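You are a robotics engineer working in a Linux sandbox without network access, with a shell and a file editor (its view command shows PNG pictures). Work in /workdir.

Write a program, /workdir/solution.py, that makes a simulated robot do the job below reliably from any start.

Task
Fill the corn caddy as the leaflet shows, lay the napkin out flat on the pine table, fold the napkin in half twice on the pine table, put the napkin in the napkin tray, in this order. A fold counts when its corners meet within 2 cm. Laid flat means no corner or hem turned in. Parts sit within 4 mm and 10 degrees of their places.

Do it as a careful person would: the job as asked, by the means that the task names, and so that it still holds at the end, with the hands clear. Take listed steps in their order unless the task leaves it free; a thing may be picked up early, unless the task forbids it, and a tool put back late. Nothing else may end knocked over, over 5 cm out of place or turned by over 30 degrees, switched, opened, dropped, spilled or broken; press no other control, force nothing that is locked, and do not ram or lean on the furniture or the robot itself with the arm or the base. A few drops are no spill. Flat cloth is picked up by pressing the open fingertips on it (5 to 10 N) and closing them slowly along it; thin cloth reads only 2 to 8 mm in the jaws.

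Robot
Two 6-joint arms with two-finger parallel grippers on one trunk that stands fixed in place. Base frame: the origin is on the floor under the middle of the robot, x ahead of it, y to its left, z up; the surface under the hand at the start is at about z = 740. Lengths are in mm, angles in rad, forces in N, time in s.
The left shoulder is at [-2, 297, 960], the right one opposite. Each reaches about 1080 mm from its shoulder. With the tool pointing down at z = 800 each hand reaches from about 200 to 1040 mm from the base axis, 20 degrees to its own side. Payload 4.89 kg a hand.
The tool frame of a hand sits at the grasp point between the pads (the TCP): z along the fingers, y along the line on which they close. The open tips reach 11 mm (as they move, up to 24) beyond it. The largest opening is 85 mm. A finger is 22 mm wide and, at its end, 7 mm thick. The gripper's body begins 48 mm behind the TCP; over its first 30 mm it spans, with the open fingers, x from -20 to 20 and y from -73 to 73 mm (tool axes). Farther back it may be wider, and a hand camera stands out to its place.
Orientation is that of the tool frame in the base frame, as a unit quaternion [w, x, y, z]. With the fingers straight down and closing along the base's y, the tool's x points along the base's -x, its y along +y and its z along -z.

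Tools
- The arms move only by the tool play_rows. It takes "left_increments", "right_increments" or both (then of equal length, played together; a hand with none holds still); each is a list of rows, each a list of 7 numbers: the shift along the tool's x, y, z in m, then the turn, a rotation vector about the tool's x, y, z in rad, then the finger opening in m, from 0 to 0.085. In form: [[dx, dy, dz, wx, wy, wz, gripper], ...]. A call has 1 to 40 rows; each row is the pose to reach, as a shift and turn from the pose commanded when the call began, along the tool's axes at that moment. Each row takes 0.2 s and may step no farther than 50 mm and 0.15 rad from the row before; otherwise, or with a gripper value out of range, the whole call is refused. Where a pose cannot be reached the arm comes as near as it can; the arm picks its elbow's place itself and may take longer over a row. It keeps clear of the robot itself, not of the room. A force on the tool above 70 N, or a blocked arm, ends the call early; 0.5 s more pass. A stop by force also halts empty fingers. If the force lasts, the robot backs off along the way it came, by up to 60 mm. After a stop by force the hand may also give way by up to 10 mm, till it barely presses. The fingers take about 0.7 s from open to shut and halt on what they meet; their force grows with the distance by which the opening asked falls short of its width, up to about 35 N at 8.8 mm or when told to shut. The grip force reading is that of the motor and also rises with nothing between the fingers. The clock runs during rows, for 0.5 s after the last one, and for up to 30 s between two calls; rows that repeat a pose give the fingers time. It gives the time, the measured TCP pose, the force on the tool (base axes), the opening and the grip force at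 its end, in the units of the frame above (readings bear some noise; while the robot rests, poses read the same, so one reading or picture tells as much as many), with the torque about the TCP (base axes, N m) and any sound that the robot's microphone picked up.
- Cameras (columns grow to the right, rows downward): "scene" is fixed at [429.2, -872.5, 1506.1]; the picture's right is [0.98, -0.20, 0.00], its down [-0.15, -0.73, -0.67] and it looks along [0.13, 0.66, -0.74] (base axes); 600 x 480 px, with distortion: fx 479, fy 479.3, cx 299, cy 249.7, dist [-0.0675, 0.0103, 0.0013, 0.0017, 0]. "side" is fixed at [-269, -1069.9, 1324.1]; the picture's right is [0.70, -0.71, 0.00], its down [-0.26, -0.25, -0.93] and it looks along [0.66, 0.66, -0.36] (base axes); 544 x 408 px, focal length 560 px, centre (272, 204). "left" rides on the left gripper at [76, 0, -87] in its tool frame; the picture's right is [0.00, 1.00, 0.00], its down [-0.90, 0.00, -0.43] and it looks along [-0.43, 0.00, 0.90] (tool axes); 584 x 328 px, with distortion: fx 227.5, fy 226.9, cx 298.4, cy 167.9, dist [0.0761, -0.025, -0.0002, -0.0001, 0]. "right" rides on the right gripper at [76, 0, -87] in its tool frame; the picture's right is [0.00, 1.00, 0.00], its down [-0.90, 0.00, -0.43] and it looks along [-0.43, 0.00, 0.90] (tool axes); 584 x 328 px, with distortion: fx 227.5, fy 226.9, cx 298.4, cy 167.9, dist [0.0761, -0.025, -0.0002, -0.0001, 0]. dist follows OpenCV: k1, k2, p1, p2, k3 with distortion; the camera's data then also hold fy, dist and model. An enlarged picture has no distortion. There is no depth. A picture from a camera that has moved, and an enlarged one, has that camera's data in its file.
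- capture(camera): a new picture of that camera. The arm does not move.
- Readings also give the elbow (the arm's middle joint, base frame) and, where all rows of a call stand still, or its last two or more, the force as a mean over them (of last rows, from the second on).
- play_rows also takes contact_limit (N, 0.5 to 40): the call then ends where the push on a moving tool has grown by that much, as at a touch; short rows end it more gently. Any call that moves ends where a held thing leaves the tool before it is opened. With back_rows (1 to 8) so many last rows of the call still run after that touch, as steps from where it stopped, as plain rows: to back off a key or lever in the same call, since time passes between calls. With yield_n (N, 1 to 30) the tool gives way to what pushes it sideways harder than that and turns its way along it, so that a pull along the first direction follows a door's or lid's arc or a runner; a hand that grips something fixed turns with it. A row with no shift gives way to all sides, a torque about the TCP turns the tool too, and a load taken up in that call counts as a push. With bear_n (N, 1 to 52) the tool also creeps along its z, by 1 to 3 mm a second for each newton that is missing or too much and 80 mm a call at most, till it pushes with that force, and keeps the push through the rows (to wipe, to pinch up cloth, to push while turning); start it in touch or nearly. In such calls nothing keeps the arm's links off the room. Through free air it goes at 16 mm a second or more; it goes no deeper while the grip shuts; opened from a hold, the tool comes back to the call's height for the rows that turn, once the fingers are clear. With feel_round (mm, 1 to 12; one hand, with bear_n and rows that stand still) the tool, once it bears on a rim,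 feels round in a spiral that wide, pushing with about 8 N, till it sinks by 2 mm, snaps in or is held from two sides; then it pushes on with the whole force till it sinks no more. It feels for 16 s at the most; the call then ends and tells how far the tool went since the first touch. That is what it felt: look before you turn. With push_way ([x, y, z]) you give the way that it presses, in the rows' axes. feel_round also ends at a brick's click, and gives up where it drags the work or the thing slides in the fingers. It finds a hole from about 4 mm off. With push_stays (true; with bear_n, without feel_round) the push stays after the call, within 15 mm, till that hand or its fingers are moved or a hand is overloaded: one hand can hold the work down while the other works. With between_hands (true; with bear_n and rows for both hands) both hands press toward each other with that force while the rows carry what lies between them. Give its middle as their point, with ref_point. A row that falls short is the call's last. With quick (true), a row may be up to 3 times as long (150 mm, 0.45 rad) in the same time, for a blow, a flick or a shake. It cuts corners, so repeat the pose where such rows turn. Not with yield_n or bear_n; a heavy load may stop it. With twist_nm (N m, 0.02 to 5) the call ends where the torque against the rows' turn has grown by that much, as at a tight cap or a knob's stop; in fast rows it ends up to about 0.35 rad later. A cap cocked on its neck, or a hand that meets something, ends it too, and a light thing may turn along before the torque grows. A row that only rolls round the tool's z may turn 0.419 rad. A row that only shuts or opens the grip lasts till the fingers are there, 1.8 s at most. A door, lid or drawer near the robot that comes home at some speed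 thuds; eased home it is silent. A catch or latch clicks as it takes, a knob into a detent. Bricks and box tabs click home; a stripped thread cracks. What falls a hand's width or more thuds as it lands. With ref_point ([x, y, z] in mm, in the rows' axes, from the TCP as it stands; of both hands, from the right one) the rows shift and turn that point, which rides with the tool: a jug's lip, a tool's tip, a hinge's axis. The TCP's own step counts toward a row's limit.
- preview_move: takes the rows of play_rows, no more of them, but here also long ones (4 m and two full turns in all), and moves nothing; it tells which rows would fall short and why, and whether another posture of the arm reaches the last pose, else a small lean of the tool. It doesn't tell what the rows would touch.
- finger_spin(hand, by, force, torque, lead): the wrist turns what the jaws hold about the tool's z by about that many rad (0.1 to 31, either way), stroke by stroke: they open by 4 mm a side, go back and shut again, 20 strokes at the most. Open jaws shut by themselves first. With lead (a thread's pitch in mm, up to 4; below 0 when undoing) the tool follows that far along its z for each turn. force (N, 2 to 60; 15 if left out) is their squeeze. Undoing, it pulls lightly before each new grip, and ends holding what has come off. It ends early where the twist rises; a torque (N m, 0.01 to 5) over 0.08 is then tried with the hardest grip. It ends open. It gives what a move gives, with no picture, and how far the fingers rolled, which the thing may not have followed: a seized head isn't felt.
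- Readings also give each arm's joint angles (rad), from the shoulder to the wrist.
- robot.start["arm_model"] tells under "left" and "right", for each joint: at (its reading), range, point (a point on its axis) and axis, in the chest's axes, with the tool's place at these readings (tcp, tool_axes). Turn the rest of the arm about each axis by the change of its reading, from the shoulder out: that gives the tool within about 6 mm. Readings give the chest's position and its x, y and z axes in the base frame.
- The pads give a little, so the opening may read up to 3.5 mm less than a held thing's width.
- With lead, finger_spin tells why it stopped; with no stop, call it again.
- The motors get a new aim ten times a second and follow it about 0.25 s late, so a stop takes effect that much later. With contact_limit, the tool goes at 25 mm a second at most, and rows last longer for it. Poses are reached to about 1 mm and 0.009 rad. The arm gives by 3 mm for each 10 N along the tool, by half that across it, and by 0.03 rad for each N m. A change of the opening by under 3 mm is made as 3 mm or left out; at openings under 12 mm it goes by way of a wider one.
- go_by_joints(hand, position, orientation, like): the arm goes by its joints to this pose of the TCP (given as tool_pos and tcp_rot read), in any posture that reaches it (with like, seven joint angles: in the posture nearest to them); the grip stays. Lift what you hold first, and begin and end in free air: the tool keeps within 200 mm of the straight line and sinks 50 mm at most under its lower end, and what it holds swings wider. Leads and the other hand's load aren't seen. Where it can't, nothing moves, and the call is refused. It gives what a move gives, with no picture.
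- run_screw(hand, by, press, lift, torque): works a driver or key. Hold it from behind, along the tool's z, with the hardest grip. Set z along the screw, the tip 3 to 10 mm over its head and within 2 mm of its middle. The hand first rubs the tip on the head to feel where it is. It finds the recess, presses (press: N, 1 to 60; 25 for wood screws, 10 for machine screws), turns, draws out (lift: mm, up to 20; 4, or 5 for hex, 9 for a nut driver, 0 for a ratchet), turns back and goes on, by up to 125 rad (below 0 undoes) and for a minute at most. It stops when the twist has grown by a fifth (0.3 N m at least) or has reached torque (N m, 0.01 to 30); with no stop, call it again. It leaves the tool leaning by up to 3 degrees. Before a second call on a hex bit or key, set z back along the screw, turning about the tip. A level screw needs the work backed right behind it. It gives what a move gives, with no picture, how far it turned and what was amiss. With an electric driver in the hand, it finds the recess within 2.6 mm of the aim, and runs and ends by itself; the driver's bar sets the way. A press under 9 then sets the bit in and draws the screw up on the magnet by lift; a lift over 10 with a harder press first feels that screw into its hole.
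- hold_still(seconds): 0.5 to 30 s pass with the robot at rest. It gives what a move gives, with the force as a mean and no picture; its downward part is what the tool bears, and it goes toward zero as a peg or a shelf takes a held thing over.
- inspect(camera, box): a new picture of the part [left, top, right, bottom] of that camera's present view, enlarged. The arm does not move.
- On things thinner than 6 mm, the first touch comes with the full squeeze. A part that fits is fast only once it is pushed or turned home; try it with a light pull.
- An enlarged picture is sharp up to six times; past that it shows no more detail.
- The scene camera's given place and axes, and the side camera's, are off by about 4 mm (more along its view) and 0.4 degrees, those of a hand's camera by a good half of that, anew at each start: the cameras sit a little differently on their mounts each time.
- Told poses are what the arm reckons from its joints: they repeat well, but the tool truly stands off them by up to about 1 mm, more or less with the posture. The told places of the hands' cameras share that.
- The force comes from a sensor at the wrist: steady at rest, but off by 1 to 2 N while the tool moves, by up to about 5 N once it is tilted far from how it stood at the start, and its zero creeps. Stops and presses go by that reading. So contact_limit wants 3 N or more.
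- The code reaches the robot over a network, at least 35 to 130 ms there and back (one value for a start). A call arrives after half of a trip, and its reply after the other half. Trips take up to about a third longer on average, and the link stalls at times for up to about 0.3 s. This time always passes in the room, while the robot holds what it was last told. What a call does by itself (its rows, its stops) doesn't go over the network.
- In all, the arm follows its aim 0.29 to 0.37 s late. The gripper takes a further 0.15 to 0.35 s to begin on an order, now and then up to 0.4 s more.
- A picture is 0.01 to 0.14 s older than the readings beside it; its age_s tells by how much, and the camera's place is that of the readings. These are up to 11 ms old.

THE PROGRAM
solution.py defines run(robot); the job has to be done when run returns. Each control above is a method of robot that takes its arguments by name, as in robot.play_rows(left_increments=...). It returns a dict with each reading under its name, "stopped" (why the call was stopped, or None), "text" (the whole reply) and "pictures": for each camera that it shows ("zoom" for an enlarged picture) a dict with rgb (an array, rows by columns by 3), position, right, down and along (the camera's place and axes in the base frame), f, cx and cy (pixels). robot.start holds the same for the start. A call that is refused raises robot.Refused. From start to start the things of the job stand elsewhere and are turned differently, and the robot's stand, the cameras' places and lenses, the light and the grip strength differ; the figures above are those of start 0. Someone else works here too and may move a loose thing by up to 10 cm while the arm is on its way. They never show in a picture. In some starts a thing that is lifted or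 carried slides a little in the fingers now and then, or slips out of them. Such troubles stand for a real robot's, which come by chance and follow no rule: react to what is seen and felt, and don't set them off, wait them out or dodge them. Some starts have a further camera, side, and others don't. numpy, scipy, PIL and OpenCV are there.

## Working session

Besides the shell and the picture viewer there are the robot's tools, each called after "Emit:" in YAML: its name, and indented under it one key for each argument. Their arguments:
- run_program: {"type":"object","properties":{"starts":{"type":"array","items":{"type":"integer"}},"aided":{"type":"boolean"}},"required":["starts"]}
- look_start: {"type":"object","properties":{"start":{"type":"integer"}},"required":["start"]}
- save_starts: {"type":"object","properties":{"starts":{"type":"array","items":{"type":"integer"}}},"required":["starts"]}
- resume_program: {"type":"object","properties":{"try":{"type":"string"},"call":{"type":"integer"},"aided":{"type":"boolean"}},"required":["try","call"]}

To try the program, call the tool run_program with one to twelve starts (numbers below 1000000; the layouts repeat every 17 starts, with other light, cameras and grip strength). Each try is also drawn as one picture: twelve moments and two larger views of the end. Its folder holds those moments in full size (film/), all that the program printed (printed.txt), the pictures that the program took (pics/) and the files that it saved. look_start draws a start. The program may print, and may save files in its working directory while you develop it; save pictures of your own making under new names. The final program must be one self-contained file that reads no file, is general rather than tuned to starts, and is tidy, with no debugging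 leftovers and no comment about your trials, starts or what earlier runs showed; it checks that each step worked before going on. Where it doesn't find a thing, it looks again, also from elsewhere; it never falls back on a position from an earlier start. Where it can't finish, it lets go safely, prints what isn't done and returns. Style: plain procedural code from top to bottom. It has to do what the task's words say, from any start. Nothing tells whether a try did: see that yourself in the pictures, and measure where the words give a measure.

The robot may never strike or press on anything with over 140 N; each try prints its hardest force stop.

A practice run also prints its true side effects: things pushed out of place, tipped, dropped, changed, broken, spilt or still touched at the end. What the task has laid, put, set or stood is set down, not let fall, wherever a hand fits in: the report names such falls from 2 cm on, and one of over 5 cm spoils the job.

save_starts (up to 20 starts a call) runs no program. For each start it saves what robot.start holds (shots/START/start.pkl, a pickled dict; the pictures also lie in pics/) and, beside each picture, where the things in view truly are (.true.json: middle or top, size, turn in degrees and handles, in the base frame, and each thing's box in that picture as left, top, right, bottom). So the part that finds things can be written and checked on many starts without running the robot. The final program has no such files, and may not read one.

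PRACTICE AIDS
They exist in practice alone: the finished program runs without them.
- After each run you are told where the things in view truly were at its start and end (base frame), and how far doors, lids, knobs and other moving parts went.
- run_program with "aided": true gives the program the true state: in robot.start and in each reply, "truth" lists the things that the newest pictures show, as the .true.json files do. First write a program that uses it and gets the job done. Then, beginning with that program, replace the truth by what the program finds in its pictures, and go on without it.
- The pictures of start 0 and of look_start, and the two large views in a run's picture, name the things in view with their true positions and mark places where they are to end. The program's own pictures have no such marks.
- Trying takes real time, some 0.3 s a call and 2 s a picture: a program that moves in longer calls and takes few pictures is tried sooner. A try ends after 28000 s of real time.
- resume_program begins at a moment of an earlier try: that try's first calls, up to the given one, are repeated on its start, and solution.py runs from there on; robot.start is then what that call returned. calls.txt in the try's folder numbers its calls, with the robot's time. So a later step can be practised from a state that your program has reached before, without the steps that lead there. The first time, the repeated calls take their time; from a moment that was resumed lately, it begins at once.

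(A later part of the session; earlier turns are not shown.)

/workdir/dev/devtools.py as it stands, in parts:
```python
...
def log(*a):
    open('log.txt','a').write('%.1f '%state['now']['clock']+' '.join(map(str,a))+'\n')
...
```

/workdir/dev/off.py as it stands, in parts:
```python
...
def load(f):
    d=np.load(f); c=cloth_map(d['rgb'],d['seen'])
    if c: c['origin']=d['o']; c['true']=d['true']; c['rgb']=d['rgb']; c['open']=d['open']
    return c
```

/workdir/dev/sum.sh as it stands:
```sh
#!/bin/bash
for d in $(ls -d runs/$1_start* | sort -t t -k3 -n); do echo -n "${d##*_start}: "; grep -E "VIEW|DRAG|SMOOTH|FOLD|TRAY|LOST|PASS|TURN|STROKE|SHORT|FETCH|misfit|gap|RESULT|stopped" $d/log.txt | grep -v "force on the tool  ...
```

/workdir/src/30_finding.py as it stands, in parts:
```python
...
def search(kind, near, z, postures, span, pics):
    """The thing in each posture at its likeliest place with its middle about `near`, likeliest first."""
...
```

Emit:
run_program:
  starts: [0,1,2,6,7,8,10,11,12,13,14,16]
  aided: true

```text
start 0: the program ran to its end; ended at 307 s after 139 calls; force stops 0; side effects: none; picture: runs/051_start0/film.png
truly, at the start (base frame, mm): corn caddy middle [457.0, -394.0, 756.0], turned -80.0 degrees; salt shaker middle [637.0, -401.0, 784.0], turned -165.0 degrees; chili shaker middle [744.0, -370.0, 772.0], turned 136.0 degrees; lavender shaker middle [703.0, -433.0, 784.0], turned -21.0 degrees; butter cup middle [595.0, -543.0, 760.0], turned -45.0 degrees; butter cup lid middle [684.0, -265.0, 764.0], turned 136.0 degrees; corn holder middle [783.0, -440.0, 749.0], turned 35.0 degrees; corn holder middle [624.0, -292.0, 761.0], turned 129.0 degrees; napkin middle [598.0, -34.0, 761.0], its own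 corners [[598.0, -128.0, 741.0], [509.0, -51.0, 741.0], [674.0, 66.0, 742.0], [656.0, -24.0, 777.0]], 22% lying open; pine table top [748.0, -240.0, 740.0], turned 90.0 degrees; napkin tray top [516.0, 309.0, 746.0], turned -96.0 degrees; seasoning board middle [643.0, -370.0, 758.0], turned -90.0 degrees; napkin tray middle [516.0, 309.0, 755.0], turned -96.0 degrees
truly, at the end (base frame, mm): corn caddy middle [457.0, -394.0, 756.0], turned -80.0 degrees; salt shaker middle [637.0, -401.0, 784.0], turned -165.0 degrees; chili shaker middle [744.0, -370.0, 772.0], turned 136.0 degrees; lavender shaker middle [703.0, -433.0, 784.0], turned -21.0 degrees; butter cup middle [595.0, -543.0, 760.0], turned -45.0 degrees; butter cup lid middle [684.0, -265.0, 764.0], turned 136.0 degrees; corn holder middle [783.0, -440.0, 749.0], turned 35.0 degrees; corn holder middle [624.0, -292.0, 761.0], turned 129.0 degrees; napkin middle [681.0, -53.0, 750.0], its own corners [[559.0, 9.0, 741.0], [666.0, 41.0, 741.0], [636.0, 27.0, 741.0], [584.0, -13.0, 741.0]], 26% lying open; pine table top [748.0, -240.0, 740.0], turned 90.0 degrees; napkin tray top [516.0, 309.0, 746.0], turned -96.0 degrees; napkin tray middle [516.0, 309.0, 755.0], turned -96.0 degrees

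start 1: the program ran to its end; ended at 37 s after 489 calls; force stops 0; side effects: none; picture: runs/051_start1/film.png
truly, at the start (base frame, mm): corn caddy middle [504.0, -323.0, 756.0], turned -90.0 degrees; salt shaker middle [671.0, -564.0, 757.0], turned 8.0 degrees; chili shaker middle [660.0, -464.0, 757.0], turned 171.0 degrees; lavender shaker middle [765.0, -459.0, 772.0], turned 2.0 degrees; butter cup middle [634.0, -326.0, 772.0], turned -105.0 degrees; butter cup lid middle [827.0, -289.0, 752.0], turned 101.0 degrees; corn holder middle [737.0, -273.0, 761.0], turned -146.0 degrees; corn holder middle [754.0, -222.0, 749.0], turned 2.0 degrees; napkin middle [686.0, 20.0, 762.0], its own corners [[660.0, -83.0, 741.0], [605.0, 23.0, 742.0], [780.0, 108.0, 741.0], [678.0, 28.0, 777.0]], 21% lying open; pine table top [798.0, -190.0, 740.0], turned 90.0 degrees; napkin tray top [548.0, 330.0, 746.0], turned -98.0 degrees; seasoning board middle [672.0, -307.0, 758.0], turned -90.0 degrees; napkin tray middle [548.0, 330.0, 755.0], turned -98.0 degrees
truly, at the end (base frame, mm): corn caddy middle [504.0, -323.0, 756.0], turned -90.0 degrees; salt shaker middle [671.0, -564.0, 757.0], turned 8.0 degrees; chili shaker middle [660.0, -464.0, 757.0], turned 171.0 degrees; lavender shaker middle [765.0, -459.0, 772.0], turned 2.0 degrees; butter cup middle [634.0, -326.0, 772.0], turned -105.0 degrees; butter cup lid middle [827.0, -289.0, 752.0], turned 101.0 degrees; corn holder middle [737.0, -273.0, 761.0], turned -146.0 degrees; corn holder middle [754.0, -222.0, 749.0], turned 2.0 degrees; napkin middle [686.0, 20.0, 762.0], its own corners [[660.0, -83.0, 741.0], [605.0, 23.0, 742.0], [780.0, 108.0, 741.0], [678.0, 28.0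, 777.0]], 21% lying open; pine table top [798.0, -190.0, 740.0], turned 90.0 degrees; napkin tray top [548.0, 330.0, 746.0], turned -98.0 degrees; napkin tray middle [548.0, 330.0, 755.0], turned -98.0 degrees; seasoning board middle [672.0, -307.0, 758.0], turned -90.0 degrees

start 2: the program ran to its end; ended at 279 s after 138 calls; force stops 0; side effects: none; picture: runs/051_start2/film.png
truly, at the start (base frame, mm): corn caddy middle [462.0, -391.0, 756.0], turned -82.0 degrees; salt shaker middle [621.0, -593.0, 772.0], turned 46.0 degrees; chili shaker middle [593.0, -480.0, 784.0], turned 62.0 degrees; lavender shaker middle [707.0, -560.0, 772.0], turned 18.0 degrees; butter cup middle [605.0, -403.0, 772.0], turned 66.0 degrees; butter cup lid middle [683.0, -328.0, 764.0], turned -88.0 degrees; corn holder middle [699.0, -492.0, 761.0], turned 121.0 degrees; corn holder middle [553.0, -552.0, 749.0], turned -88.0 degrees; napkin middle [646.0, -129.0, 761.0], its own corners [[636.0, -254.0, 741.0], [584.0, -163.0, 741.0], [700.0, -27.0, 742.0], [650.0, -105.0, 784.0]], 22% lying open; pine table top [748.0, -290.0, 740.0], turned 90.0 degrees; napkin tray top [514.0, 229.0, 746.0], turned -94.0 degrees; seasoning board middle [643.0, -420.0, 758.0], turned -90.0 degrees; napkin tray middle [514.0, 229.0, 755.0], turned -94.0 degrees
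truly, at the end (base frame, mm): corn caddy middle [462.0, -391.0, 756.0], turned -82.0 degrees; salt shaker middle [621.0, -593.0, 772.0], turned 46.0 degrees; chili shaker middle [593.0, -480.0, 784.0], turned 62.0 degrees; lavender shaker middle [707.0, -560.0, 772.0], turned 18.0 degrees; butter cup middle [605.0, -403.0, 772.0], turned 66.0 degrees; butter cup lid middle [683.0, -328.0, 764.0], turned -88.0 degrees; corn holder middle [699.0, -492.0, 761.0], turned 121.0 degrees; corn holder middle [553.0, -552.0, 749.0], turned -88.0 degrees; napkin middle [513.0, 240.0, 748.0], its own corners [[592.0, 149.0, 747.0], [599.0, 163.0, 757.0], [594.0, 150.0, 753.0], [593.0, 151.0, 748.0]], 27% lying open; pine table top [748.0, -290.0, 740.0], turned 90.0 degrees; napkin tray top [514.0, 229.0, 746.0], turned -94.0 degrees; seasoning board middle [643.0, -420.0, 758.0], turned -90.0 degrees; napkin tray middle [514.0, 229.0, 755.0], turned -94.0 degrees; caddy leaflet middle [962.0, -330.0, 873.0], turned -75.0 degrees

start 6: the program ran to its end; ended at 214 s after 107 calls; force stops 0; side effects: none; picture: runs/051_start6/film.png
truly, at the start (base frame, mm): corn caddy middle [451.0, -397.0, 756.0], turned -90.0 degrees; salt shaker middle [656.0, -258.0, 784.0], turned -19.0 degrees; chili shaker middle [723.0, -317.0, 772.0], turned 26.0 degrees; lavender shaker middle [750.0, -404.0, 772.0], turned -144.0 degrees; butter cup middle [662.0, -544.0, 760.0], turned 94.0 degrees; butter cup lid middle [593.0, -319.0, 764.0], turned -93.0 degrees; corn holder middle [586.0, -385.0, 761.0], turned 107.0 degrees; corn holder middle [671.0, -318.0, 761.0], turned -155.0 degrees; napkin middle [597.0, -68.0, 762.0], its own corners [[567.0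, -167.0, 741.0], [513.0, -74.0, 741.0], [678.0, -2.0, 745.0], [604.0, -77.0, 802.0]], 22% lying open; pine table top [748.0, -240.0, 740.0], turned 90.0 degrees; napkin tray top [507.0, 288.0, 746.0], turned -81.0 degrees; seasoning board middle [628.0, -357.0, 758.0], turned -93.0 degrees; napkin tray middle [507.0, 288.0, 755.0], turned -81.0 degrees
truly, at the end (base frame, mm): corn caddy middle [451.0, -397.0, 756.0], turned -90.0 degrees; salt shaker middle [656.0, -258.0, 784.0], turned -19.0 degrees; chili shaker middle [723.0, -317.0, 772.0], turned 26.0 degrees; lavender shaker middle [750.0, -404.0, 772.0], turned -144.0 degrees; butter cup middle [662.0, -544.0, 760.0], turned 94.0 degrees; butter cup lid middle [593.0, -319.0, 764.0], turned -93.0 degrees; corn holder middle [586.0, -385.0, 761.0], turned 107.0 degrees; corn holder middle [671.0, -318.0, 761.0], turned -155.0 degrees; napkin middle [502.0, 294.0, 749.0], its own corners [[599.0, 233.0, 754.0], [607.0, 236.0, 749.0], [607.0, 231.0, 752.0], [594.0, 221.0, 752.0]], 27% lying open; pine table top [748.0, -240.0, 740.0], turned 90.0 degrees; napkin tray top [507.0, 288.0, 746.0], turned -81.0 degrees; seasoning board middle [628.0, -357.0, 758.0], turned -93.0 degrees; napkin tray middle [507.0, 288.0, 755.0], turned -81.0 degrees

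start 7: the program ran to its end; ended at 346 s after 156 calls; force stops 0; side effects: none; picture: runs/051_start7/film.png
truly, at the start (base frame, mm): corn caddy middle [497.0, -351.0, 756.0], turned -95.0 degrees; salt shaker middle [735.0, -291.0, 784.0], turned -165.0 degrees; chili shaker middle [582.0, -479.0, 757.0], turned -91.0 degrees; lavender shaker middle [813.0, -413.0, 772.0], turned -62.0 degrees; butter cup middle [657.0, -406.0, 772.0], turned -90.0 degrees; butter cup lid middle [657.0, -334.0, 764.0], turned -90.0 degrees; corn holder middle [685.0, -537.0, 749.0], turned 82.0 degrees; corn holder middle [787.0, -295.0, 749.0], turned -23.0 degrees; napkin middle [669.0, -66.0, 761.0], its own corners [[677.0, -168.0, 741.0], [585.0, -100.0, 741.0], [731.0, 40.0, 741.0], [752.0, -67.0, 747.0]], 23% lying open; pine table top [798.0, -240.0, 740.0], turned 90.0 degrees; napkin tray top [552.0, 272.0, 746.0], turned -95.0 degrees; napkin tray middle [552.0, 272.0, 755.0], turned -95.0 degrees; seasoning board middle [693.0, -370.0, 758.0], turned -90.0 degrees
truly, at the end (base frame, mm): corn caddy middle [497.0, -351.0, 756.0], turned -95.0 degrees; salt shaker middle [735.0, -291.0, 784.0], turned -165.0 degrees; chili shaker middle [582.0, -479.0, 757.0], turned -91.0 degrees; lavender shaker middle [813.0, -413.0, 772.0], turned -62.0 degrees; butter cup middle [657.0, -406.0, 772.0], turned -90.0 degrees; butter cup lid middle [657.0, -334.0, 764.0], turned -90.0 degrees; corn holder middle [685.0, -537.0, 749.0], turned 82.0 degrees; corn holder middle [787.0, -295.0, 749.0], turned -23.0 degrees; napkin middle [659.0, -37.0, 746.0], its own corners [[738.0, 68.0, 744.0], [748.0, 45.0, 741.0], [732.0, 41.0, 744.0],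 [747.0, 33.0, 741.0]], 26% lying open; pine table top [798.0, -240.0, 740.0], turned 90.0 degrees; napkin tray top [552.0, 272.0, 746.0], turned -95.0 degrees; napkin tray middle [552.0, 272.0, 755.0], turned -95.0 degrees

start 8: the program ran to its end; ended at 356 s after 185 calls; force stops 0; side effects: none; picture: runs/051_start8/film.png
truly, at the start (base frame, mm): corn caddy middle [472.0, -400.0, 756.0], turned -92.0 degrees; salt shaker middle [608.0, -372.0, 784.0], turned -64.0 degrees; chili shaker middle [602.0, -594.0, 757.0], turned -179.0 degrees; lavender shaker middle [754.0, -399.0, 772.0], turned 116.0 degrees; butter cup middle [607.0, -456.0, 772.0], turned -90.0 degrees; butter cup lid middle [719.0, -579.0, 752.0], turned 63.0 degrees; corn holder middle [667.0, -368.0, 761.0], turned 153.0 degrees; corn holder middle [744.0, -470.0, 749.0], turned 127.0 degrees; napkin middle [567.0, -50.0, 760.0], its own corners [[557.0, -134.0, 741.0], [492.0, -54.0, 741.0], [646.0, 49.0, 742.0], [585.0, -38.0, 793.0]], 23% lying open; pine table top [748.0, -290.0, 740.0], turned 90.0 degrees; napkin tray top [535.0, 238.0, 746.0], turned -67.0 degrees; seasoning board middle [643.0, -420.0, 758.0], turned -90.0 degrees; napkin tray middle [535.0, 238.0, 755.0], turned -67.0 degrees
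truly, at the end (base frame, mm): corn caddy middle [472.0, -400.0, 756.0], turned -92.0 degrees; salt shaker middle [608.0, -372.0, 784.0], turned -64.0 degrees; chili shaker middle [602.0, -594.0, 757.0], turned -179.0 degrees; lavender shaker middle [754.0, -399.0, 772.0], turned 116.0 degrees; butter cup middle [607.0, -456.0, 772.0], turned -90.0 degrees; butter cup lid middle [719.0, -579.0, 752.0], turned 63.0 degrees; corn holder middle [667.0, -368.0, 761.0], turned 153.0 degrees; corn holder middle [744.0, -470.0, 749.0], turned 127.0 degrees; napkin middle [528.0, 250.0, 749.0], its own corners [[644.0, 208.0, 747.0], [633.0, 214.0, 760.0], [634.0, 207.0, 753.0], [646.0, 210.0, 747.0]], 27% lying open; pine table top [748.0, -290.0, 740.0], turned 90.0 degrees; napkin tray top [535.0, 238.0, 746.0], turned -67.0 degrees; seasoning board middle [643.0, -420.0, 758.0], turned -90.0 degrees; napkin tray middle [535.0, 238.0, 755.0], turned -67.0 degrees; caddy leaflet middle [931.0, -363.0, 873.0], turned -86.0 degrees

start 10: the program ran to its end; ended at 239 s after 127 calls; force stops 0; side effects: none; picture: runs/051_start10/film.png
truly, at the start (base frame, mm): corn caddy middle [369.0, -424.0, 756.0], turned -89.0 degrees; salt shaker middle [605.0, -366.0, 784.0], turned 150.0 degrees; chili shaker middle [678.0, -463.0, 772.0], turned -117.0 degrees; lavender shaker middle [599.0, -581.0, 757.0], turned 6.0 degrees; butter cup middle [552.0, -458.0, 772.0], turned 149.0 degrees; butter cup lid middle [502.0, -385.0, 764.0], turned -84.0 degrees; corn holder middle [462.0, -602.0, 749.0], turned 146.0 degrees; corn holder middle [563.0, -562.0, 749.0], turned 127.0 degrees; napkin middle [580.0, -84.0, 763.0], its own corners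 [[577.0, -181.0, 741.0], [503.0, -107.0, 741.0], [643.0, 3.0, 741.0], [589.0, -79.0, 803.0]], 22% lying open; pine table top [648.0, -290.0, 740.0], turned 90.0 degrees; napkin tray top [435.0, 234.0, 746.0], turned -71.0 degrees; seasoning board middle [542.0, -417.0, 758.0], turned -84.0 degrees; napkin tray middle [435.0, 234.0, 755.0], turned -71.0 degrees
truly, at the end (base frame, mm): corn caddy middle [369.0, -424.0, 756.0], turned -89.0 degrees; salt shaker middle [605.0, -366.0, 784.0], turned 150.0 degrees; chili shaker middle [678.0, -463.0, 772.0], turned -117.0 degrees; lavender shaker middle [599.0, -581.0, 757.0], turned 6.0 degrees; butter cup middle [552.0, -458.0, 772.0], turned 149.0 degrees; butter cup lid middle [502.0, -385.0, 764.0], turned -84.0 degrees; corn holder middle [462.0, -602.0, 749.0], turned 146.0 degrees; corn holder middle [563.0, -562.0, 749.0], turned 127.0 degrees; napkin middle [436.0, 254.0, 749.0], its own corners [[375.0, 160.0, 747.0], [375.0, 144.0, 748.0], [379.0, 139.0, 747.0], [373.0, 164.0, 747.0]], 27% lying open; pine table top [648.0, -290.0, 740.0], turned 90.0 degrees; napkin tray top [435.0, 234.0, 746.0], turned -71.0 degrees; seasoning board middle [542.0, -417.0, 758.0], turned -84.0 degrees; napkin tray middle [435.0, 234.0, 755.0], turned -71.0 degrees

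start 11: the program ran to its end; ended at 352 s after 133 calls; force stops 1, the hardest at 70 N; side effects: none; picture: runs/051_start11/film.png
truly, at the start (base frame, mm): corn caddy middle [318.0, -331.0, 756.0], turned -94.0 degrees; salt shaker middle [531.0, -254.0, 784.0], turned -120.0 degrees; chili shaker middle [612.0, -430.0, 757.0], turned 89.0 degrees; lavender shaker middle [621.0, -239.0, 772.0], turned -121.0 degrees; butter cup middle [464.0, -509.0, 760.0], turned 149.0 degrees; butter cup lid middle [447.0, -366.0, 764.0], turned -73.0 degrees; corn holder middle [664.0, -298.0, 749.0], turned 21.0 degrees; corn holder middle [520.0, -413.0, 761.0], turned -135.0 degrees; napkin middle [439.0, 38.0, 761.0], its own corners [[450.0, -60.0, 741.0], [362.0, 9.0, 741.0], [498.0, 124.0, 741.0], [488.0, 30.0, 796.0]], 24% lying open; pine table top [598.0, -190.0, 740.0], turned 90.0 degrees; napkin tray top [349.0, 335.0, 746.0], turned -83.0 degrees; seasoning board middle [491.0, -327.0, 758.0], turned -92.0 degrees; caddy leaflet middle [808.0, -222.0, 873.0], turned -86.0 degrees; blue t-shirt middle [588.0, -816.0, 768.0], its own corners (two of the hem, then the upper outer ends) [[525.0, -798.0, 742.0], [554.0, -885.0, 742.0], [584.0, -912.0, 741.0], [544.0, -733.0, 741.0]], the middle of its top edge [688.0, -837.0, 742.0], 20% lying open
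truly, at the end (base frame, mm): corn caddy middle [318.0, -331.0, 756.0], turned -94.0 degrees; salt shaker middle [531.0, -254.0, 784.0], turned -120.0 degrees; chili shaker middle [612.0, -430.0, 757.0], turned 89.0 degrees; lavender shaker middle [621.0, -239.0, 772.0], turned -121.0 degrees; butter cup middle [464.0, -509.0, 760.0], turned 149.0 degrees; butter cup lid middle [447.0, -366.0, 764.0], turned -73.0 degrees; corn holder middle [664.0, -298.0, 749.0], turned 21.0 degrees; corn holder middle [520.0, -413.0, 761.0], turned -135.0 degrees; napkin middle [350.0, 338.0, 754.0], its own corners [[254.0, 414.0, 747.0], [249.0, 411.0, 747.0], [272.0, 402.0, 747.0], [253.0, 400.0, 747.0]], 25% lying open; pine table top [598.0, -190.0, 740.0], turned 90.0 degrees; napkin tray top [349.0, 335.0, 746.0], turned -83.0 degrees; seasoning board middle [491.0, -327.0, 758.0], turned -92.0 degrees; napkin tray middle [349.0, 335.0, 755.0], turned -83.0 degrees; caddy leaflet middle [808.0, -222.0, 873.0], turned -86.0 degrees

start 12: the program ran to its end; ended at 305 s after 145 calls; force stops 0; side effects: none; picture: runs/051_start12/film.png
truly, at the start (base frame, mm): corn caddy middle [443.0, -436.0, 756.0], turned -91.0 degrees; salt shaker middle [755.0, -520.0, 772.0], turned -110.0 degrees; chili shaker middle [747.0, -326.0, 772.0], turned -155.0 degrees; lavender shaker middle [649.0, -314.0, 784.0], turned 10.0 degrees; butter cup middle [673.0, -515.0, 772.0], turned 60.0 degrees; butter cup lid middle [759.0, -394.0, 752.0], turned -75.0 degrees; corn holder middle [549.0, -490.0, 749.0], turned -2.0 degrees; corn holder middle [703.0, -448.0, 761.0], turned 104.0 degrees; napkin middle [639.0, -51.0, 761.0], its own corners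 [[621.0, -141.0, 741.0], [557.0, -45.0, 741.0], [719.0, 14.0, 741.0], [663.0, -45.0, 782.0]], 22% lying open; pine table top [748.0, -290.0, 740.0], turned 90.0 degrees; napkin tray top [537.0, 252.0, 746.0], turned -90.0 degrees; seasoning board middle [643.0, -420.0, 758.0], turned -90.0 degrees; napkin tray middle [537.0, 252.0, 755.0], turned -90.0 degrees
truly, at the end (base frame, mm): corn caddy middle [443.0, -436.0, 756.0], turned -91.0 degrees; salt shaker middle [755.0, -520.0, 772.0], turned -110.0 degrees; chili shaker middle [747.0, -326.0, 772.0], turned -155.0 degrees; lavender shaker middle [649.0, -314.0, 784.0], turned 10.0 degrees; butter cup middle [673.0, -515.0, 772.0], turned 60.0 degrees; butter cup lid middle [759.0, -394.0, 752.0], turned -75.0 degrees; corn holder middle [549.0, -490.0, 749.0], turned -2.0 degrees; corn holder middle [703.0, -448.0, 761.0], turned 104.0 degrees; napkin middle [542.0, 252.0, 748.0], its own corners [[627.0, 167.0, 750.0], [630.0, 170.0, 751.0], [631.0, 174.0, 752.0], [628.0, 172.0, 747.0]], 26% lying open; pine table top [748.0, -290.0, 740.0], turned 90.0 degrees; napkin tray top [537.0, 252.0, 746.0], turned -90.0 degrees; seasoning board middle [643.0, -420.0, 758.0], turned -90.0 degrees; napkin tray middle [537.0, 252.0, 755.0], turned -90.0 degrees; caddy leaflet middle [949.0, -317.0, 873.0], turned -79.0 degrees

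start 13: the program ran to its end; ended at 190 s after 101 calls; force stops 0; side effects: none; picture: runs/051_start13/film.png
truly, at the start (base frame, mm): corn caddy middle [356.0, -407.0, 756.0], turned -84.0 degrees; salt shaker middle [560.0, -371.0, 784.0], turned -120.0 degrees; chili shaker middle [591.0, -501.0, 784.0], turned 148.0 degrees; lavender shaker middle [504.0, -457.0, 784.0], turned 128.0 degrees; butter cup middle [673.0, -355.0, 760.0], turned 153.0 degrees; butter cup lid middle [656.0, -441.0, 752.0], turned -14.0 degrees; corn holder middle [547.0, -555.0, 749.0], turned 71.0 degrees; corn holder middle [485.0, -355.0, 761.0], turned -56.0 degrees; napkin middle [518.0, -53.0, 762.0], its own corners [[496.0, -134.0, 741.0], [435.0, -51.0, 741.0], [605.0, 16.0, 741.0], [528.0, -65.0, 801.0]], 22% lying open; pine table top [648.0, -290.0, 740.0], turned 90.0 degrees; napkin tray top [436.0, 259.0, 746.0], turned -90.0 degrees; seasoning board middle [527.0, -409.0, 758.0], turned -91.0 degrees; napkin tray middle [436.0, 259.0, 755.0], turned -90.0 degrees
truly, at the end (base frame, mm): corn caddy middle [356.0, -407.0, 756.0], turned -84.0 degrees; salt shaker middle [560.0, -371.0, 784.0], turned -120.0 degrees; chili shaker middle [591.0, -501.0, 784.0], turned 148.0 degrees; lavender shaker middle [504.0, -457.0, 784.0], turned 128.0 degrees; butter cup middle [673.0, -355.0, 760.0], turned 153.0 degrees; butter cup lid middle [656.0, -441.0, 752.0], turned -14.0 degrees; corn holder middle [547.0, -555.0, 749.0], turned 71.0 degrees; corn holder middle [485.0, -355.0, 761.0], turned -56.0 degrees; napkin middle [446.0, 268.0, 749.0], its own corners [[355.0, 184.0, 750.0], [356.0, 199.0, 747.0], [358.0, 189.0, 747.0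], [355.0, 185.0, 747.0]], 26% lying open; pine table top [648.0, -290.0, 740.0], turned 90.0 degrees; napkin tray top [436.0, 259.0, 746.0], turned -90.0 degrees; seasoning board middle [527.0, -409.0, 758.0], turned -91.0 degrees; napkin tray middle [436.0, 259.0, 755.0], turned -90.0 degrees; caddy leaflet middle [868.0, -336.0, 873.0], turned -102.0 degrees

start 14: the program ran to its end; ended at 290 s after 146 calls; force stops 0; side effects: none; picture: runs/051_start14/film.png
truly, at the start (base frame, mm): corn caddy middle [348.0, -305.0, 756.0], turned -85.0 degrees; salt shaker middle [538.0, -462.0, 772.0], turned -68.0 degrees; chili shaker middle [674.0, -233.0, 772.0], turned 150.0 degrees; lavender shaker middle [495.0, -272.0, 784.0], turned 7.0 degrees; butter cup middle [564.0, -353.0, 772.0], turned 122.0 degrees; butter cup lid middle [678.0, -393.0, 752.0], turned 172.0 degrees; corn holder middle [597.0, -267.0, 761.0], turned -16.0 degrees; corn holder middle [460.0, -381.0, 751.0], turned 16.0 degrees; napkin middle [558.0, 48.0, 759.0], its own corners [[532.0, -73.0, 741.0], [474.0, 31.0, 741.0], [631.0, 128.0, 741.0], [570.0, 65.0, 791.0]], 23% lying open; pine table top [648.0, -190.0, 740.0], turned 90.0 degrees; napkin tray top [388.0, 362.0, 746.0], turned -88.0 degrees; seasoning board middle [551.0, -317.0, 758.0], turned -92.0 degrees; caddy leaflet middle [868.0, -239.0, 873.0], turned -90.0 degrees; napkin tray middle [388.0, 362.0, 755.0], turned -88.0 degrees
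truly, at the end (base frame, mm): corn caddy middle [348.0, -305.0, 756.0], turned -85.0 degrees; salt shaker middle [538.0, -462.0, 772.0], turned -68.0 degrees; chili shaker middle [674.0, -233.0, 772.0], turned 150.0 degrees; lavender shaker middle [495.0, -272.0, 784.0], turned 7.0 degrees; butter cup middle [564.0, -353.0, 772.0], turned 122.0 degrees; butter cup lid middle [678.0, -393.0, 752.0], turned 172.0 degrees; corn holder middle [597.0, -267.0, 761.0], turned -16.0 degrees; corn holder middle [460.0, -381.0, 751.0], turned 16.0 degrees; napkin middle [598.0, 10.0, 748.0], its own corners [[588.0, -145.0, 752.0], [497.0, 44.0, 751.0], [638.0, 252.0, 741.0], [503.0, -32.0, 752.0]], 31% lying open; pine table top [648.0, -190.0, 740.0], turned 90.0 degrees; napkin tray top [388.0, 362.0, 746.0], turned -88.0 degrees; napkin tray middle [388.0, 362.0, 755.0], turned -88.0 degrees

start 16: the program ran to its end; ended at 194 s after 100 calls; force stops 0; side effects: none; picture: runs/051_start16/film.png
truly, at the start (base frame, mm): corn caddy middle [394.0, -413.0, 756.0], turned -86.0 degrees; salt shaker middle [685.0, -452.0, 772.0], turned -47.0 degrees; chili shaker middle [535.0, -577.0, 772.0], turned -37.0 degrees; lavender shaker middle [566.0, -461.0, 784.0], turned 82.0 degrees; butter cup middle [720.0, -371.0, 760.0], turned 39.0 degrees; butter cup lid middle [535.0, -362.0, 764.0], turned 133.0 degrees; corn holder middle [627.0, -307.0, 761.0], turned -101.0 degrees; corn holder middle [610.0, -452.0, 761.0], turned -175.0 degrees; napkin middle [498.0, -70.0, 762.0], its own corners [[470.0, -162.0, 741.0], [439.0, -85.0, 741.0], [588.0, -22.0, 742.0], [530.0, -66.0, 787.0]], 22% lying open; pine table top [698.0, -290.0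, 740.0], turned 90.0 degrees; napkin tray top [442.0, 249.0, 746.0], turned -85.0 degrees; seasoning board middle [593.0, -417.0, 758.0], turned -92.0 degrees; napkin tray middle [442.0, 249.0, 755.0], turned -85.0 degrees
truly, at the end (base frame, mm): corn caddy middle [394.0, -413.0, 756.0], turned -86.0 degrees; salt shaker middle [685.0, -452.0, 772.0], turned -47.0 degrees; chili shaker middle [535.0, -577.0, 772.0], turned -37.0 degrees; lavender shaker middle [566.0, -461.0, 784.0], turned 82.0 degrees; butter cup middle [720.0, -371.0, 760.0], turned 39.0 degrees; butter cup lid middle [535.0, -362.0, 764.0], turned 133.0 degrees; corn holder middle [627.0, -307.0, 761.0], turned -101.0 degrees; corn holder middle [610.0, -452.0, 761.0], turned -175.0 degrees; napkin middle [441.0, 261.0, 749.0], its own corners [[356.0, 171.0, 748.0], [362.0, 175.0, 747.0], [363.0, 170.0, 747.0], [361.0, 172.0, 747.0]], 26% lying open; pine table top [698.0, -290.0, 740.0], turned 90.0 degrees; napkin tray top [442.0, 249.0, 746.0], turned -85.0 degrees; seasoning board middle [593.0, -417.0, 758.0], turned -92.0 degrees; napkin tray middle [442.0, 249.0, 755.0], turned -85.0 degrees
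```

```bash
cd /workdir; dev/sum.sh 051 | grep -v '^1:'; grep -E "scene|SHORT|splay|way" runs/051_start1/log.txt | cut -c5-150 | tr '\n' '|'; echo; grep -E "FELL|splay|way|stopped" runs/051_start*/log.txt | grep -v start1/ | grep -v "force on the tool changed" | cut -c15-230
```

```text
0: 1=0.22|PH|2=0.29|3=0.28|PH|4=0.62|TURN|LOST|5=0.66|P|6=0.68|TURN|7=0.81|PW|8=0.84|TURN|9=0.98 (0.98) f3/4 z [1,1,6,1]|FOLD1|10=0.50 H [[-2,0,0],[3,-4,-5]]|gap [5 3] [4 5]|FOLD2|11=0.26 Q25 [[12,-5,1],[-12,3,4],[-10,6,1],[10,-5,2]]|gap [21 -11 4 10 22 26]|12=0.27 Q25 [[12,-5,1],[-12,3,4],[-10,6,1],[10,-5,2]]|PH|13=0.25 H [[30,14,0],[25,-22,0]]|RESULT the napkin is not laid flat, folded or put in its tray|307.3 real 2064
6: 1=0.22|PH|2=0.57|P|3=0.56|P|4=0.70|TURN|5=0.98 (0.98) f4/3 z [2,1,1,1]|FOLD1|6=0.49 H [[-1,2,0],[3,-4,1]]|gap [2 5] [5 3]|FOLD2|7=0.25 Q19 [[-1,-2,7],[-3,7,2],[-3,5,3],[7,-9,5]]|gap [7 2 6 1 8 16]|TRAY|8=0.26 Q20 [[-3,3,14],[5,6,9],[5,1,12],[-8,-9,12]]|gap [9 1 8 3 10 18]|RESULT None|214.4 real 1443
7: 1=0.23|PH|2=0.27 H [[50,45,-10],[0,-36,-15]]|PH|3=0.32|PH|4=0.34|P|5=0.62|TURN|6=0.97 (0.97) f26/9 z [1,1,4,1]|TURN| (right hand): slip|LOST|7=0.32|PH|8=0.53|TURN|9=0.97 (0.95) f27/4 z [8,1,1,1]|TURN|10=0.99 (0.99) f2/4 z [7,8,1,1]|FOLD1|11=0.49 H [[-4,-38,-3],[-7,10,5]]|gap [6 4] [7 6]|FOLD2|12=0.26 Q36 [[-3,21,4],[7,-2,1],[-9,-6,4],[6,-14,1]]|gap [5 -10 23 -2 23 23]|13=0.26 Q36 [[-3,21,4],[7,-2,1],[-9,-6,4],[6,-14,1]]|RESULT the napkin is not laid flat, folded or put in its tray|345.7 real 2130
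8: 1=0.23|PH|2=0.47|P|3=0.60|TURN|LOST|4=0.65|PW|5=0.77|TURN|LOST|6=0.76|PW|7=0.85|TURN|LOST|8=0.85|PW|9=0.74|TURN|10=1.00 (0.97) f2/5 z [7,22,1,1]|11=1.00 (0.97) f2/7 z [7,22,1,1]|STROKE [401 -296] [-5 -6] 5.0|12=1.00 (0.97) f2/4 z [7,22,1,1]|13=1.00 (0.97) f2/6 z [7,22,1,1]|FOLD1|14=0.50 H [[-4,5,0],[3,2,0]]|gap [6 0] [6 3]|FOLD2|15=0.25 Q16 [[2,1,1],[-6,-2,13],[0,-4,7],[4,4,2]]|gap [11 -7 6 1 12 13]|TRAY|16=0.26 Q19 [[5,-2,7],[-6,4,20],[-5,-3,13],[7,0,7]]|gap [10 -7 9 2 12 16]|RESULT None|355.7 real 2163
10: 1=0.22|PH|2=0.55|TURN|3=0.90 (0.90) f32/4 z [21,1,10,1]|PW|4=0.89 (0.90) z [1,1,8,1]|TURN|LOST|5=0.98 (0.98) f2/2 z [1,1,9,5]|6=0.97 (0.98) f2/3 z [1,1,8,4]|FOLD1|7=0.49 H [[0,2,-8],[3,-3,3]]|gap [0 5] [5 3]|FOLD2|8=0.26 Q19 [[-8,2,4],[9,1,1],[8,-1,9],[-10,-1,3]]|gap [20 -13 3 1 20 21]|TRAY|9=0.27 Q26 [[0,8,7],[0,-8,8],[4,-13,7],[-2,12,7]]|gap [4 5 3 4 7 18]|RESULT None|238.3 real 1517
11: 1=0.24|PH|2=0.53|P|3=0.73|PW|4=0.79| (left hand): the force on the tool passed its limit at 70 N (the readings |5=0.82|PW|6=0.87|PW|7=0.80|PW|8=0.82|9=0.99 (1.00) f2/4 z [1,1,1,1]|FOLD1|10=0.50 H [[6,-1,0],[-2,-1,0]]|gap [2 5] [4 2]|FOLD2|11=0.25 Q8 [[2,0,1],[-5,0,1],[1,2,2],[3,-1,2]]|gap [2 1 1 5 4 9]|TRAY|12=0.25 Q25 [[-3,7,7],[-8,4,7],[15,-5,7],[-4,-7,7]]|gap [-1 5 2 -7 7 12]|RESULT None|351.9 real 2132
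12: 1=0.22|PH|2=0.56|P|3=0.56|P|4=0.58|P|5=0.69|TURN|LOST|6=0.71|PW|7=0.82|TURN|8=0.99 (0.99) f2/4 z [3,1,3,6]|FOLD1|9=0.50 H [[-1,0,-4],[0,0,1]]|gap [2 2] [3 4]|FOLD2|10=0.25 Q6 [[0,-1,4],[0,1,5],[0,2,6],[0,-1,1]]|gap [4 -2 1 3 9 6]|TRAY|11=0.25 Q8 [[-2,-4,10],[1,-1,11],[2,3,12],[-1,1,7]]|gap [9 -3 2 4 9 11]|RESULT None|305.1 real 1973
13: 1=0.22|PH|2=0.45|PH|3=0.74|TURN|4=0.98 (1.00) f4/2 z [2,1,1,1]|FOLD1|5=0.50 H [[-3,0,2],[2,-2,-1]]|gap [4 0] [4 4]|FOLD2|6=0.25 Q14 [[5,2,1],[-8,-2,5],[2,-2,5],[2,2,3]]|gap [10 -8 4 1 13 11]|TRAY|7=0.25 Q15 [[-1,-5,10],[0,10,7],[2,0,7],[-1,-4,7]]|gap [3 3 4 3 7 14]|RESULT None|189.9 real 1314
14: 1=0.22|PH|2=0.56|TURN|3=0.56|PW|4=0.84|TURN|5=0.99 (1.00) f1/2 z [1,1,1,1]|FOLD1|6=0.50 H [[-1,0,1],[2,1,0]]|gap [0 0] [3 4]|FOLD2|7=0.25 Q15 [[5,-1,1],[-8,2,4],[-3,1,3],[6,-2,1]]|gap [13 -6 3 3 15 15]|TRAY| (left hand): the arm was blocked (arm near the other arm); the commanded p|LOST|8=0.22 Q47 [[-14,-8,1],[27,14,1],[-6,5,1],[-6,-11,1]]|PH| (left hand): slip|9=0.23|PH|10=0.36|PH|11=0.30|RESULT the napkin is not laid flat, folded or put in its tray|289.7 real 1913
16: 1=0.23|PH|2=0.48|P|3=0.54|TURN|4=0.96 (0.95) f4/1 z [1,2,1,2]|FOLD1|5=0.49 H [[-5,-3,2],[-2,2,-1]]|gap [5 2] [5 3]|FOLD2|6=0.25 Q6 [[2,1,1],[-2,2,6],[2,-2,4],[-1,-1,3]]|gap [6 -5 2 1 7 7]|TRAY|7=0.25 Q7 [[-4,-1,8],[2,3,7],[2,-2,7],[0,0,7]]|gap [3 3 3 5 6 14]|RESULT None|194.0 real 1138
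scene 1 403.0 [633.  -0.] [548. 330.] -8|scene 5 403.0 [633.   2.] [577. 358.] 14|splay 0|way -1 125 1 -20|scene 9 303.0 [533. -48.] [477. 319.] 23|splay 8|way 1 125 1 -20|scene 10 253.0 [ 483. -108.] [435. 234.] 19|splay 22|SHORT take_by_faces left [251.  20. 774.] (row 16: the arm would meet the robot's body; short by 3.0 mm and 0.0 rad|SHORT take_by_faces left [251.  -7. 774.] (row 16: the arm would meet the robot's body; short by 3.0 mm and 0.0 rad|SHORT take_by_faces left [251.  -9. 774.] (row 16: the arm would meet the robot's body; short by 3.0 mm and 0.0 rad|way 1 85 0.4 -25|scene 11 203.0 [433.  -6.] [349. 335.] 7|SHORT spread left [199. 153. 777.] (row 17: the arm would meet the robot's body; short by 21.0 mm and 0.035 rad|SHORT spread right [ 199. -164.  777.] (row 17: the arm would meet the robot's body; short by 21.0 mm and 0.035 rad|way 1 85 0.4 -25|SHORT into_tray left [271. 370. 977.] (row 18: the arm would meet the robot's body; short by 33.0 mm and 0.052 rad|scene 13 253.0 [483. -78.] [436. 259.] 0|splay 15|SHORT take_by_faces left [251.  50. 774.] (row 16: the arm would meet the robot's body; short by 3.0 mm and 0.0 rad|SHORT take_by_faces right [ 250. -200.  776.] (row 16: the arm would meet the robot's body; short by 3.0 mm and 0.0 rad|SHORT take_by_faces left [251.  23. 774.] (row 16: the arm would meet the robot's body; short by 3.0 mm and 0.0 rad|SHORT take_by_faces left [251.  22. 774.] (row 16: the arm would meet the robot's body; short by 3.0 mm and 0.0 rad|way 1 85 0.4 -25|scene 14 253.0 [483.  18.] [388. 362.] 2|splay 0|SHORT take_by_faces left [251. 146. 774.] (row 16: the arm would meet the robot's body; short by 3.0 mm and 0.0 rad|SHORT take_by_faces left [251. 120. 774.] (row 16: the arm would meet the robot's body; short by 3.0 mm and 0.0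 rad|SHORT take_by_faces left [251. 118. 774.] (row 16: the arm would meet the robot's body; short by 3.0 mm and 0.0 rad|way 1 85 0.4 -25|scene 16 303.0 [533. -92.] [442. 249.] 5|splay 15|way 1 150 1 0|scene 4 403.0 [633.  -5.] [568. 337.] 10|splay 0|way -1 150 1 -15|scene 1 403.0 [633.  -0.] [548. 330.] -8|splay 0|way -1 150 1 0|scene 15 353.0 [583. -59.] [529. 294.] -16|splay 0|way -1 150 1 0|
0/log.txt:97.8 splay 0
0/log.txt:149.1 splay 0
0/log.txt:203.1 splay 0
10/log.txt:63.0 splay 22
10/log.txt:129.9 splay 28
10/log.txt:226.0 way 1 150 1 0
11/log.txt:124.8 stopped play_rows stopped in row 9 (left hand): the force on the tool passed its limit at 70 N (the readings are from after the stop); the commanded pose is now the measured one
11/log.txt:339.4 way 1 85 1 -15
12/log.txt:146.7 splay 15
12/log.txt:199.8 splay 15
12/log.txt:292.9 way -1 150 1 0
13/log.txt:91.2 splay 22
13/log.txt:178.1 way 1 150 1 0
14/log.txt:89.3 splay 28
14/log.txt:147.1 FELL [[264,117,742],[264,-31,744]] [85.1, 84.8]  can: row 5 (row 5: the arm would meet the robot's body; short by 3.0 mm and 0.035 rad)
14/log.txt:180.3 way 1 150 1 -15
14/log.txt:184.6 stopped play_rows stopped in row 16 (left hand): the arm was blocked (arm near the other arm); the commanded pose is now the measured one
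14/log.txt:202.5 stopped play_rows stopped in row 6 (left hand): the held thing left the tool; the commanded pose is now the measured one
16/log.txt:87.3 splay 8
16/log.txt:181.8 way 1 150 1 0
2/log.txt:86.0 splay 15
2/log.txt:142.3 splay 15
2/log.txt:170.2 splay 15
2/log.txt:266.5 way -1 150 1 0
6/log.txt:109.2 splay 0
6/log.txt:202.0 way -1 150 1 0
7/log.txt:158.5 splay 0
7/log.txt:186.5 splay 0
7/log.txt:202.6 stopped play_rows stopped in row 5 (right hand): the held thing left the tool; the commanded pose is now the measured one
7/log.txt:246.5 splay 0
7/log.txt:274.6 splay 0
8/log.txt:97.9 splay 15
8/log.txt:146.6 splay 22
8/log.txt:189.7 splay 22
8/log.txt:239.6 splay 15
8/log.txt:266.9 FELL [[755,16,784],[761,-227,787]] [21.8, 22.4]  can: row 7 (row 7: joint 3 at its end (1 is at the shoulder); short by 6.0 mm and 0.0 rad)
8/log.txt:343.2 way -1 150 1 0
```

```bash
cd /workdir; dev/sum.sh 051 | grep '^1:' | cut -c1-900; for s in 0 2 6 8 10 12 13 14 16; do echo "== $s"; sed -n '/FOLD2/,$p' runs/051_start$s/log.txt | grep -E "faces|VIEW|under" | head -3 | cut -c1-200; python3 - <<E
import numpy as np,re
t=open('runs/051_start$s/log.txt').read()
k=int(re.search(r'VIEW (\d+)=\S+\s+Q',t).group(1))
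print('  after',np.load('runs/051_start$s/map%02d.npz'%k)['true'].astype(int).tolist())
E
done
```

```text
1: TURN|FOLD1|gap [3 0] [4 8]|FOLD2|gap [3 -2 7 2 8 10]|TRAY|gap [7 -0 7 1 8 12]|RESULT the napkin is not laid flat, folded or put in its tray|TURN|FOLD1|gap [3 0] [4 8]|FOLD2|gap [3 -2 7 2 8 10]|TRAY|gap [-10 10 14 -9 16 26]|RESULT the napkin is not laid flat, folded or put in its tray|TURN|SHORT take_by_faces left [251 20 774] (row 16: the arm would meet the robot|FOLD1|gap [3 0] [4 8]|FOLD2|SHORT take_by_faces left [251 -7 774] (row 16: the arm would meet the robot|gap [3 -2 7 2 8 10]|TRAY|SHORT take_by_faces left [251 -9 774] (row 16: the arm would meet the robot|gap [-10 10 14 -9 16 26]|RESULT the napkin is not laid flat, folded or put in its tray|PH|P|PW|SHORT spread left [199 153 777] (row 17: the arm would meet the robot's bod|SHORT spread right [199 -164 777] (row 17: the arm would meet the robot's b|FOLD1|gap [5 0] [5 4]|FOLD2|gap [4 2 9 3 8 16]|TRAY|SHORT into_tray left [271 3
== 0
263.3 under [[378,64,739],[379,-84,739]] [85.3, 84.8] [[309,75,1],[-46,82,1],[-48,86,7],[307,76,1]] 1653
267.2 faces [[348,65,773],[348,-84,773]] [2.0, 2.0] [[339,74,1],[-3,78,18],[-4,81,20],[337,75,1]] 1677
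276.2 VIEW 11=0.26   Q25 [[12,-5,1],[-12,3,4],[-10,6,1],[10,-5,2]] real 1736
  after [[701, 66, 741], [678, 74, 744], [680, 77, 741], [699, 66, 742]]
== 2
234.7 under [[381,12,738],[381,-135,739]] [84.8, 84.8] [[304,84,1],[-52,86,-2],[-55,88,0],[300,84,4]] 1231
238.6 faces [[350,12,773],[350,-136,773]] [2.0, 2.0] [[333,85,1],[-9,82,28],[-15,80,38],[328,86,4]] 1284
247.5 VIEW 9=0.25   Q14 [[2,0,1],[-6,0,12],[4,0,8],[-1,0,2]] real 1392
  after [[705, 20, 741], [697, 20, 752], [707, 20, 748], [702, 20, 742]]
== 6
171.3 under [[378,53,738],[379,-91,738]] [85.3, 84.8] [[-54,85,-2],[300,93,3],[301,90,4],[-50,80,0]] 997
175.0 faces [[348,53,773],[348,-90,774]] [2.0, 2.0] [[-11,79,30],[327,94,3],[327,92,4],[-14,69,37]] 1028
183.7 VIEW 7=0.25   Q19 [[-1,-2,7],[-3,7,2],[-3,5,3],[7,-9,5]] real 1090
  after [[693, 66, 747], [691, 75, 742], [691, 73, 743], [701, 59, 745]]
== 8
309.7 under [[378,-10,739],[378,-157,738]] [85.3, 85.3] [[306,85,1],[-48,85,0],[-50,83,0],[302,90,1]] 1796
313.5 faces [[348,-9,774],[348,-157,774]] [2.0, 2.0] [[332,89,1],[-10,78,30],[-12,75,34],[328,94,1]] 1844
323.9 VIEW 15=0.25   Q16 [[2,1,1],[-6,-2,13],[0,-4,7],[4,4,2]] real 1929
  after [[701, 3, 741], [692, 0, 753], [699, -2, 747], [702, 6, 742]]
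== 10
194.6 under [[278,-9,738],[279,-151,738]] [85.2, 85.2] [[-52,88,1],[304,92,1],[303,90,9],[-48,86,4]] 1078
198.4 faces [[251,-8,775],[251,-152,774]] [1.9, 1.9] [[-4,87,22],[335,92,1],[334,90,9],[-3,83,20]] 1104
207.2 VIEW 8=0.26   Q19 [[-8,2,4],[9,1,1],[8,-1,9],[-10,-1,3]] real 1161
  after [[580, 13, 744], [597, 12, 741], [596, 10, 749], [578, 10, 743]]
== 12
262.0 under [[379,9,738],[379,-137,739]] [85.3, 85.3] [[300,92,5],[-55,86,0],[-56,87,-1],[300,92,1]] 1625
265.8 faces [[348,9,773],[348,-137,772]] [2.2, 2.2] [[330,91,5],[-12,81,31],[-12,81,30],[329,91,1]] 1647
274.4 VIEW 10=0.25   Q6 [[0,-1,4],[0,1,5],[0,2,6],[0,-1,1]] real 1709
  after [[692, 26, 744], [692, 28, 745], [691, 29, 746], [691, 26, 741]]
== 13
146.8 under [[280,19,738],[279,-128,738]] [84.7, 84.7] [[309,88,1],[-48,83,0],[-51,85,1],[305,88,3]] 921
150.5 faces [[252,18,776],[251,-126,774]] [2.1, 2.1] [[334,92,1],[-6,80,25],[-10,79,35],[330,93,3]] 945
159.4 VIEW 6=0.25   Q14 [[5,2,1],[-8,-2,5],[2,-2,5],[2,2,3]] real 1015
  after [[597, 38, 741], [584, 35, 745], [594, 35, 745], [594, 38, 743]]
== 14
148.4 under [[278,116,739],[277,-31,738]] [85.1, 84.8] [[306,81,1],[-50,88,0],[-52,88,0],[305,81,2]] 805
152.3 faces [[249,118,774],[249,-32,774]] [2.0, 2.0] [[337,81,1],[-5,85,23],[-5,85,25],[336,81,2]] 821
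161.2 VIEW 7=0.25   Q15 [[5,-1,1],[-8,2,4],[-3,1,3],[6,-2,1]] real 875
  after [[597, 124, 741], [584, 127, 744], [589, 126, 743], [598, 123, 741]]
== 16
151.5 under [[330,8,738],[329,-137,738]] [84.8, 85.2] [[304,88,1],[-54,87,-1],[-52,85,1],[299,85,3]] 836
155.2 faces [[298,7,773],[299,-138,773]] [2.0, 2.0] [[333,91,1],[-12,85,30],[-13,81,33],[328,88,3]] 859
163.9 VIEW 6=0.25   Q6 [[2,1,1],[-2,2,6],[2,-2,4],[-1,-1,3]] real 916
  after [[648, 23, 741], [644, 24, 746], [648, 20, 744], [645, 21, 743]]
```

```bash
cd /workdir; ls runs/051_start0/p*.jpg runs/051_start12/p*.jpg runs/051_start10/p*.jpg runs/051_start8/p*.jpg | tr '\n' ' '; grep -E "faces" runs/051_start{0,8,10,12}/log.txt | cut -c10-140
```

```text
runs/051_start0/p01_under.jpg runs/051_start0/p02_faces.jpg runs/051_start0/p03_under.jpg runs/051_start0/p04_faces.jpg runs/051_start0/p05_under.jpg runs/051_start0/p06_faces.jpg runs/051_start0/p07_under.jpg runs/051_start0/p08_faces.jpg runs/051_start10/p01_under.jpg runs/051_start10/p02_faces.jpg runs/051_start10/p03_under.jpg runs/051_start10/p04_faces.jpg runs/051_start10/p05_under.jpg runs/051_start10/p06_faces.jpg runs/051_start10/p07_under.jpg runs/051_start10/p08_faces.jpg runs/051_start12/p01_under.jpg runs/051_start12/p02_faces.jpg runs/051_start12/p03_under.jpg runs/051_start12/p04_faces.jpg runs/051_start12/p05_under.jpg runs/051_start12/p06_faces.jpg runs/051_start12/p07_under.jpg runs/051_start12/p08_faces.jpg runs/051_start8/p01_under.jpg runs/051_start8/p02_faces.jpg runs/051_start8/p03_under.jpg runs/051_start8/p04_faces.jpg runs/051_start8/p05_under.jpg runs/051_start8/p06_faces.jpg runs/051_start8/p07_under.jpg runs/051_start8/p08_faces.jpg runs/051_start8/p09_under.jpg runs/051_start8/p10_faces.jpg runs/051_start8/p11_under.jpg runs/051_start8/p12_faces.jpg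 start0/log.txt:111.8 faces [[348,84,773],[348,-159,773]] [0.0, 1.5] [[171,-212,1],[15,-102,2],[14,124,18],[263,120,1]] 774
start0/log.txt:163.1 faces [[348,71,772],[348,-145,773]] [1.5, 2.0] [[15,-57,2],[-13,117,34],[326,125,12],[313,-165,3]] 1026
start0/log.txt:217.2 faces [[348,118,773],[348,-193,773]] [1.5, 1.5] [[-13,-172,33],[326,-156,3],[318,184,1],[-16,159,38]] 1382
start0/log.txt:267.2 faces [[348,65,773],[348,-84,773]] [2.0, 2.0] [[339,74,1],[-3,78,18],[-4,81,20],[337,75,1]] 1677
start8/log.txt:113.1 faces [[348,41,773],[346,-252,774]] [1.7, 0.0] [[101,-162,1],[296,-93,7],[114,188,8],[1,167,15]] 750
start8/log.txt:161.0 faces [[347,47,774],[346,-255,776]] [1.7, 0.0] [[295,-105,7],[86,-166,12],[-9,164,31],[178,190,3]] 979
start8/log.txt:205.7 faces [[348,48,773],[346,-256,775]] [1.7, 0.0] [[7,-182,1],[240,-148,3],[241,189,3],[-8,159,29]] 1200
start8/log.txt:256.0 faces [[348,14,773],[347,-224,775]] [1.7, 1.7] [[7,-101,2],[248,-194,14],[307,141,25],[-14,120,37]] 1552
start8/log.txt:313.5 faces [[348,-9,774],[348,-157,774]] [2.0, 2.0] [[332,89,1],[-10,78,30],[-12,75,34],[328,94,1]] 1844
start8/log.txt:343.2 faces [[347,-6,773],[347,-139,773]] [2.4, 2.4] [[159,-69,1],[153,-60,13],[152,-67,8],[162,-69,2]] 2043
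start10/log.txt:77.6 faces [[251,2,774],[249,-203,776]] [1.6, 1.6] [[73,-184,1],[-8,119,32],[330,110,1],[188,-57,2]] 537
start10/log.txt:145.1 faces [[250,49,774],[250,-250,777]] [1.6, 0.0] [[60,-181,1],[397,-104,1],[317,238,9],[-4,157,21]] 867
start10/log.txt:198.4 faces [[251,-8,775],[251,-152,774]] [1.9, 1.9] [[-4,87,22],[335,92,1],[334,90,9],[-3,83,20]] 1104
start10/log.txt:226.0 faces [[250,-10,774],[251,-144,775]] [2.5, 2.8] [[152,-62,4],[152,-81,1],[150,-80,9],[150,-62,3]] 1342
start12/log.txt:161.0 faces [[348,62,773],[347,-233,775]] [1.4, 0.0] [[206,170,13],[-9,159,28],[75,-167,3],[323,-65,2]] 1008
start12/log.txt:213.3 faces [[348,65,774],[347,-235,775]] [1.4, 1.4] [[-6,170,23],[244,171,2],[196,-165,5],[-10,-171,30]] 1311
start12/log.txt:265.8 faces [[348,9,773],[348,-137,772]] [2.2, 2.2] [[330,91,5],[-12,81,31],[-12,81,30],[329,91,1]] 1647
start12/log.txt:292.9 faces [[348,16,774],[349,-119,773]] [2.9, 2.9] [[151,-80,4],[153,-79,5],[154,-75,7],[151,-80,1]] 1837
```

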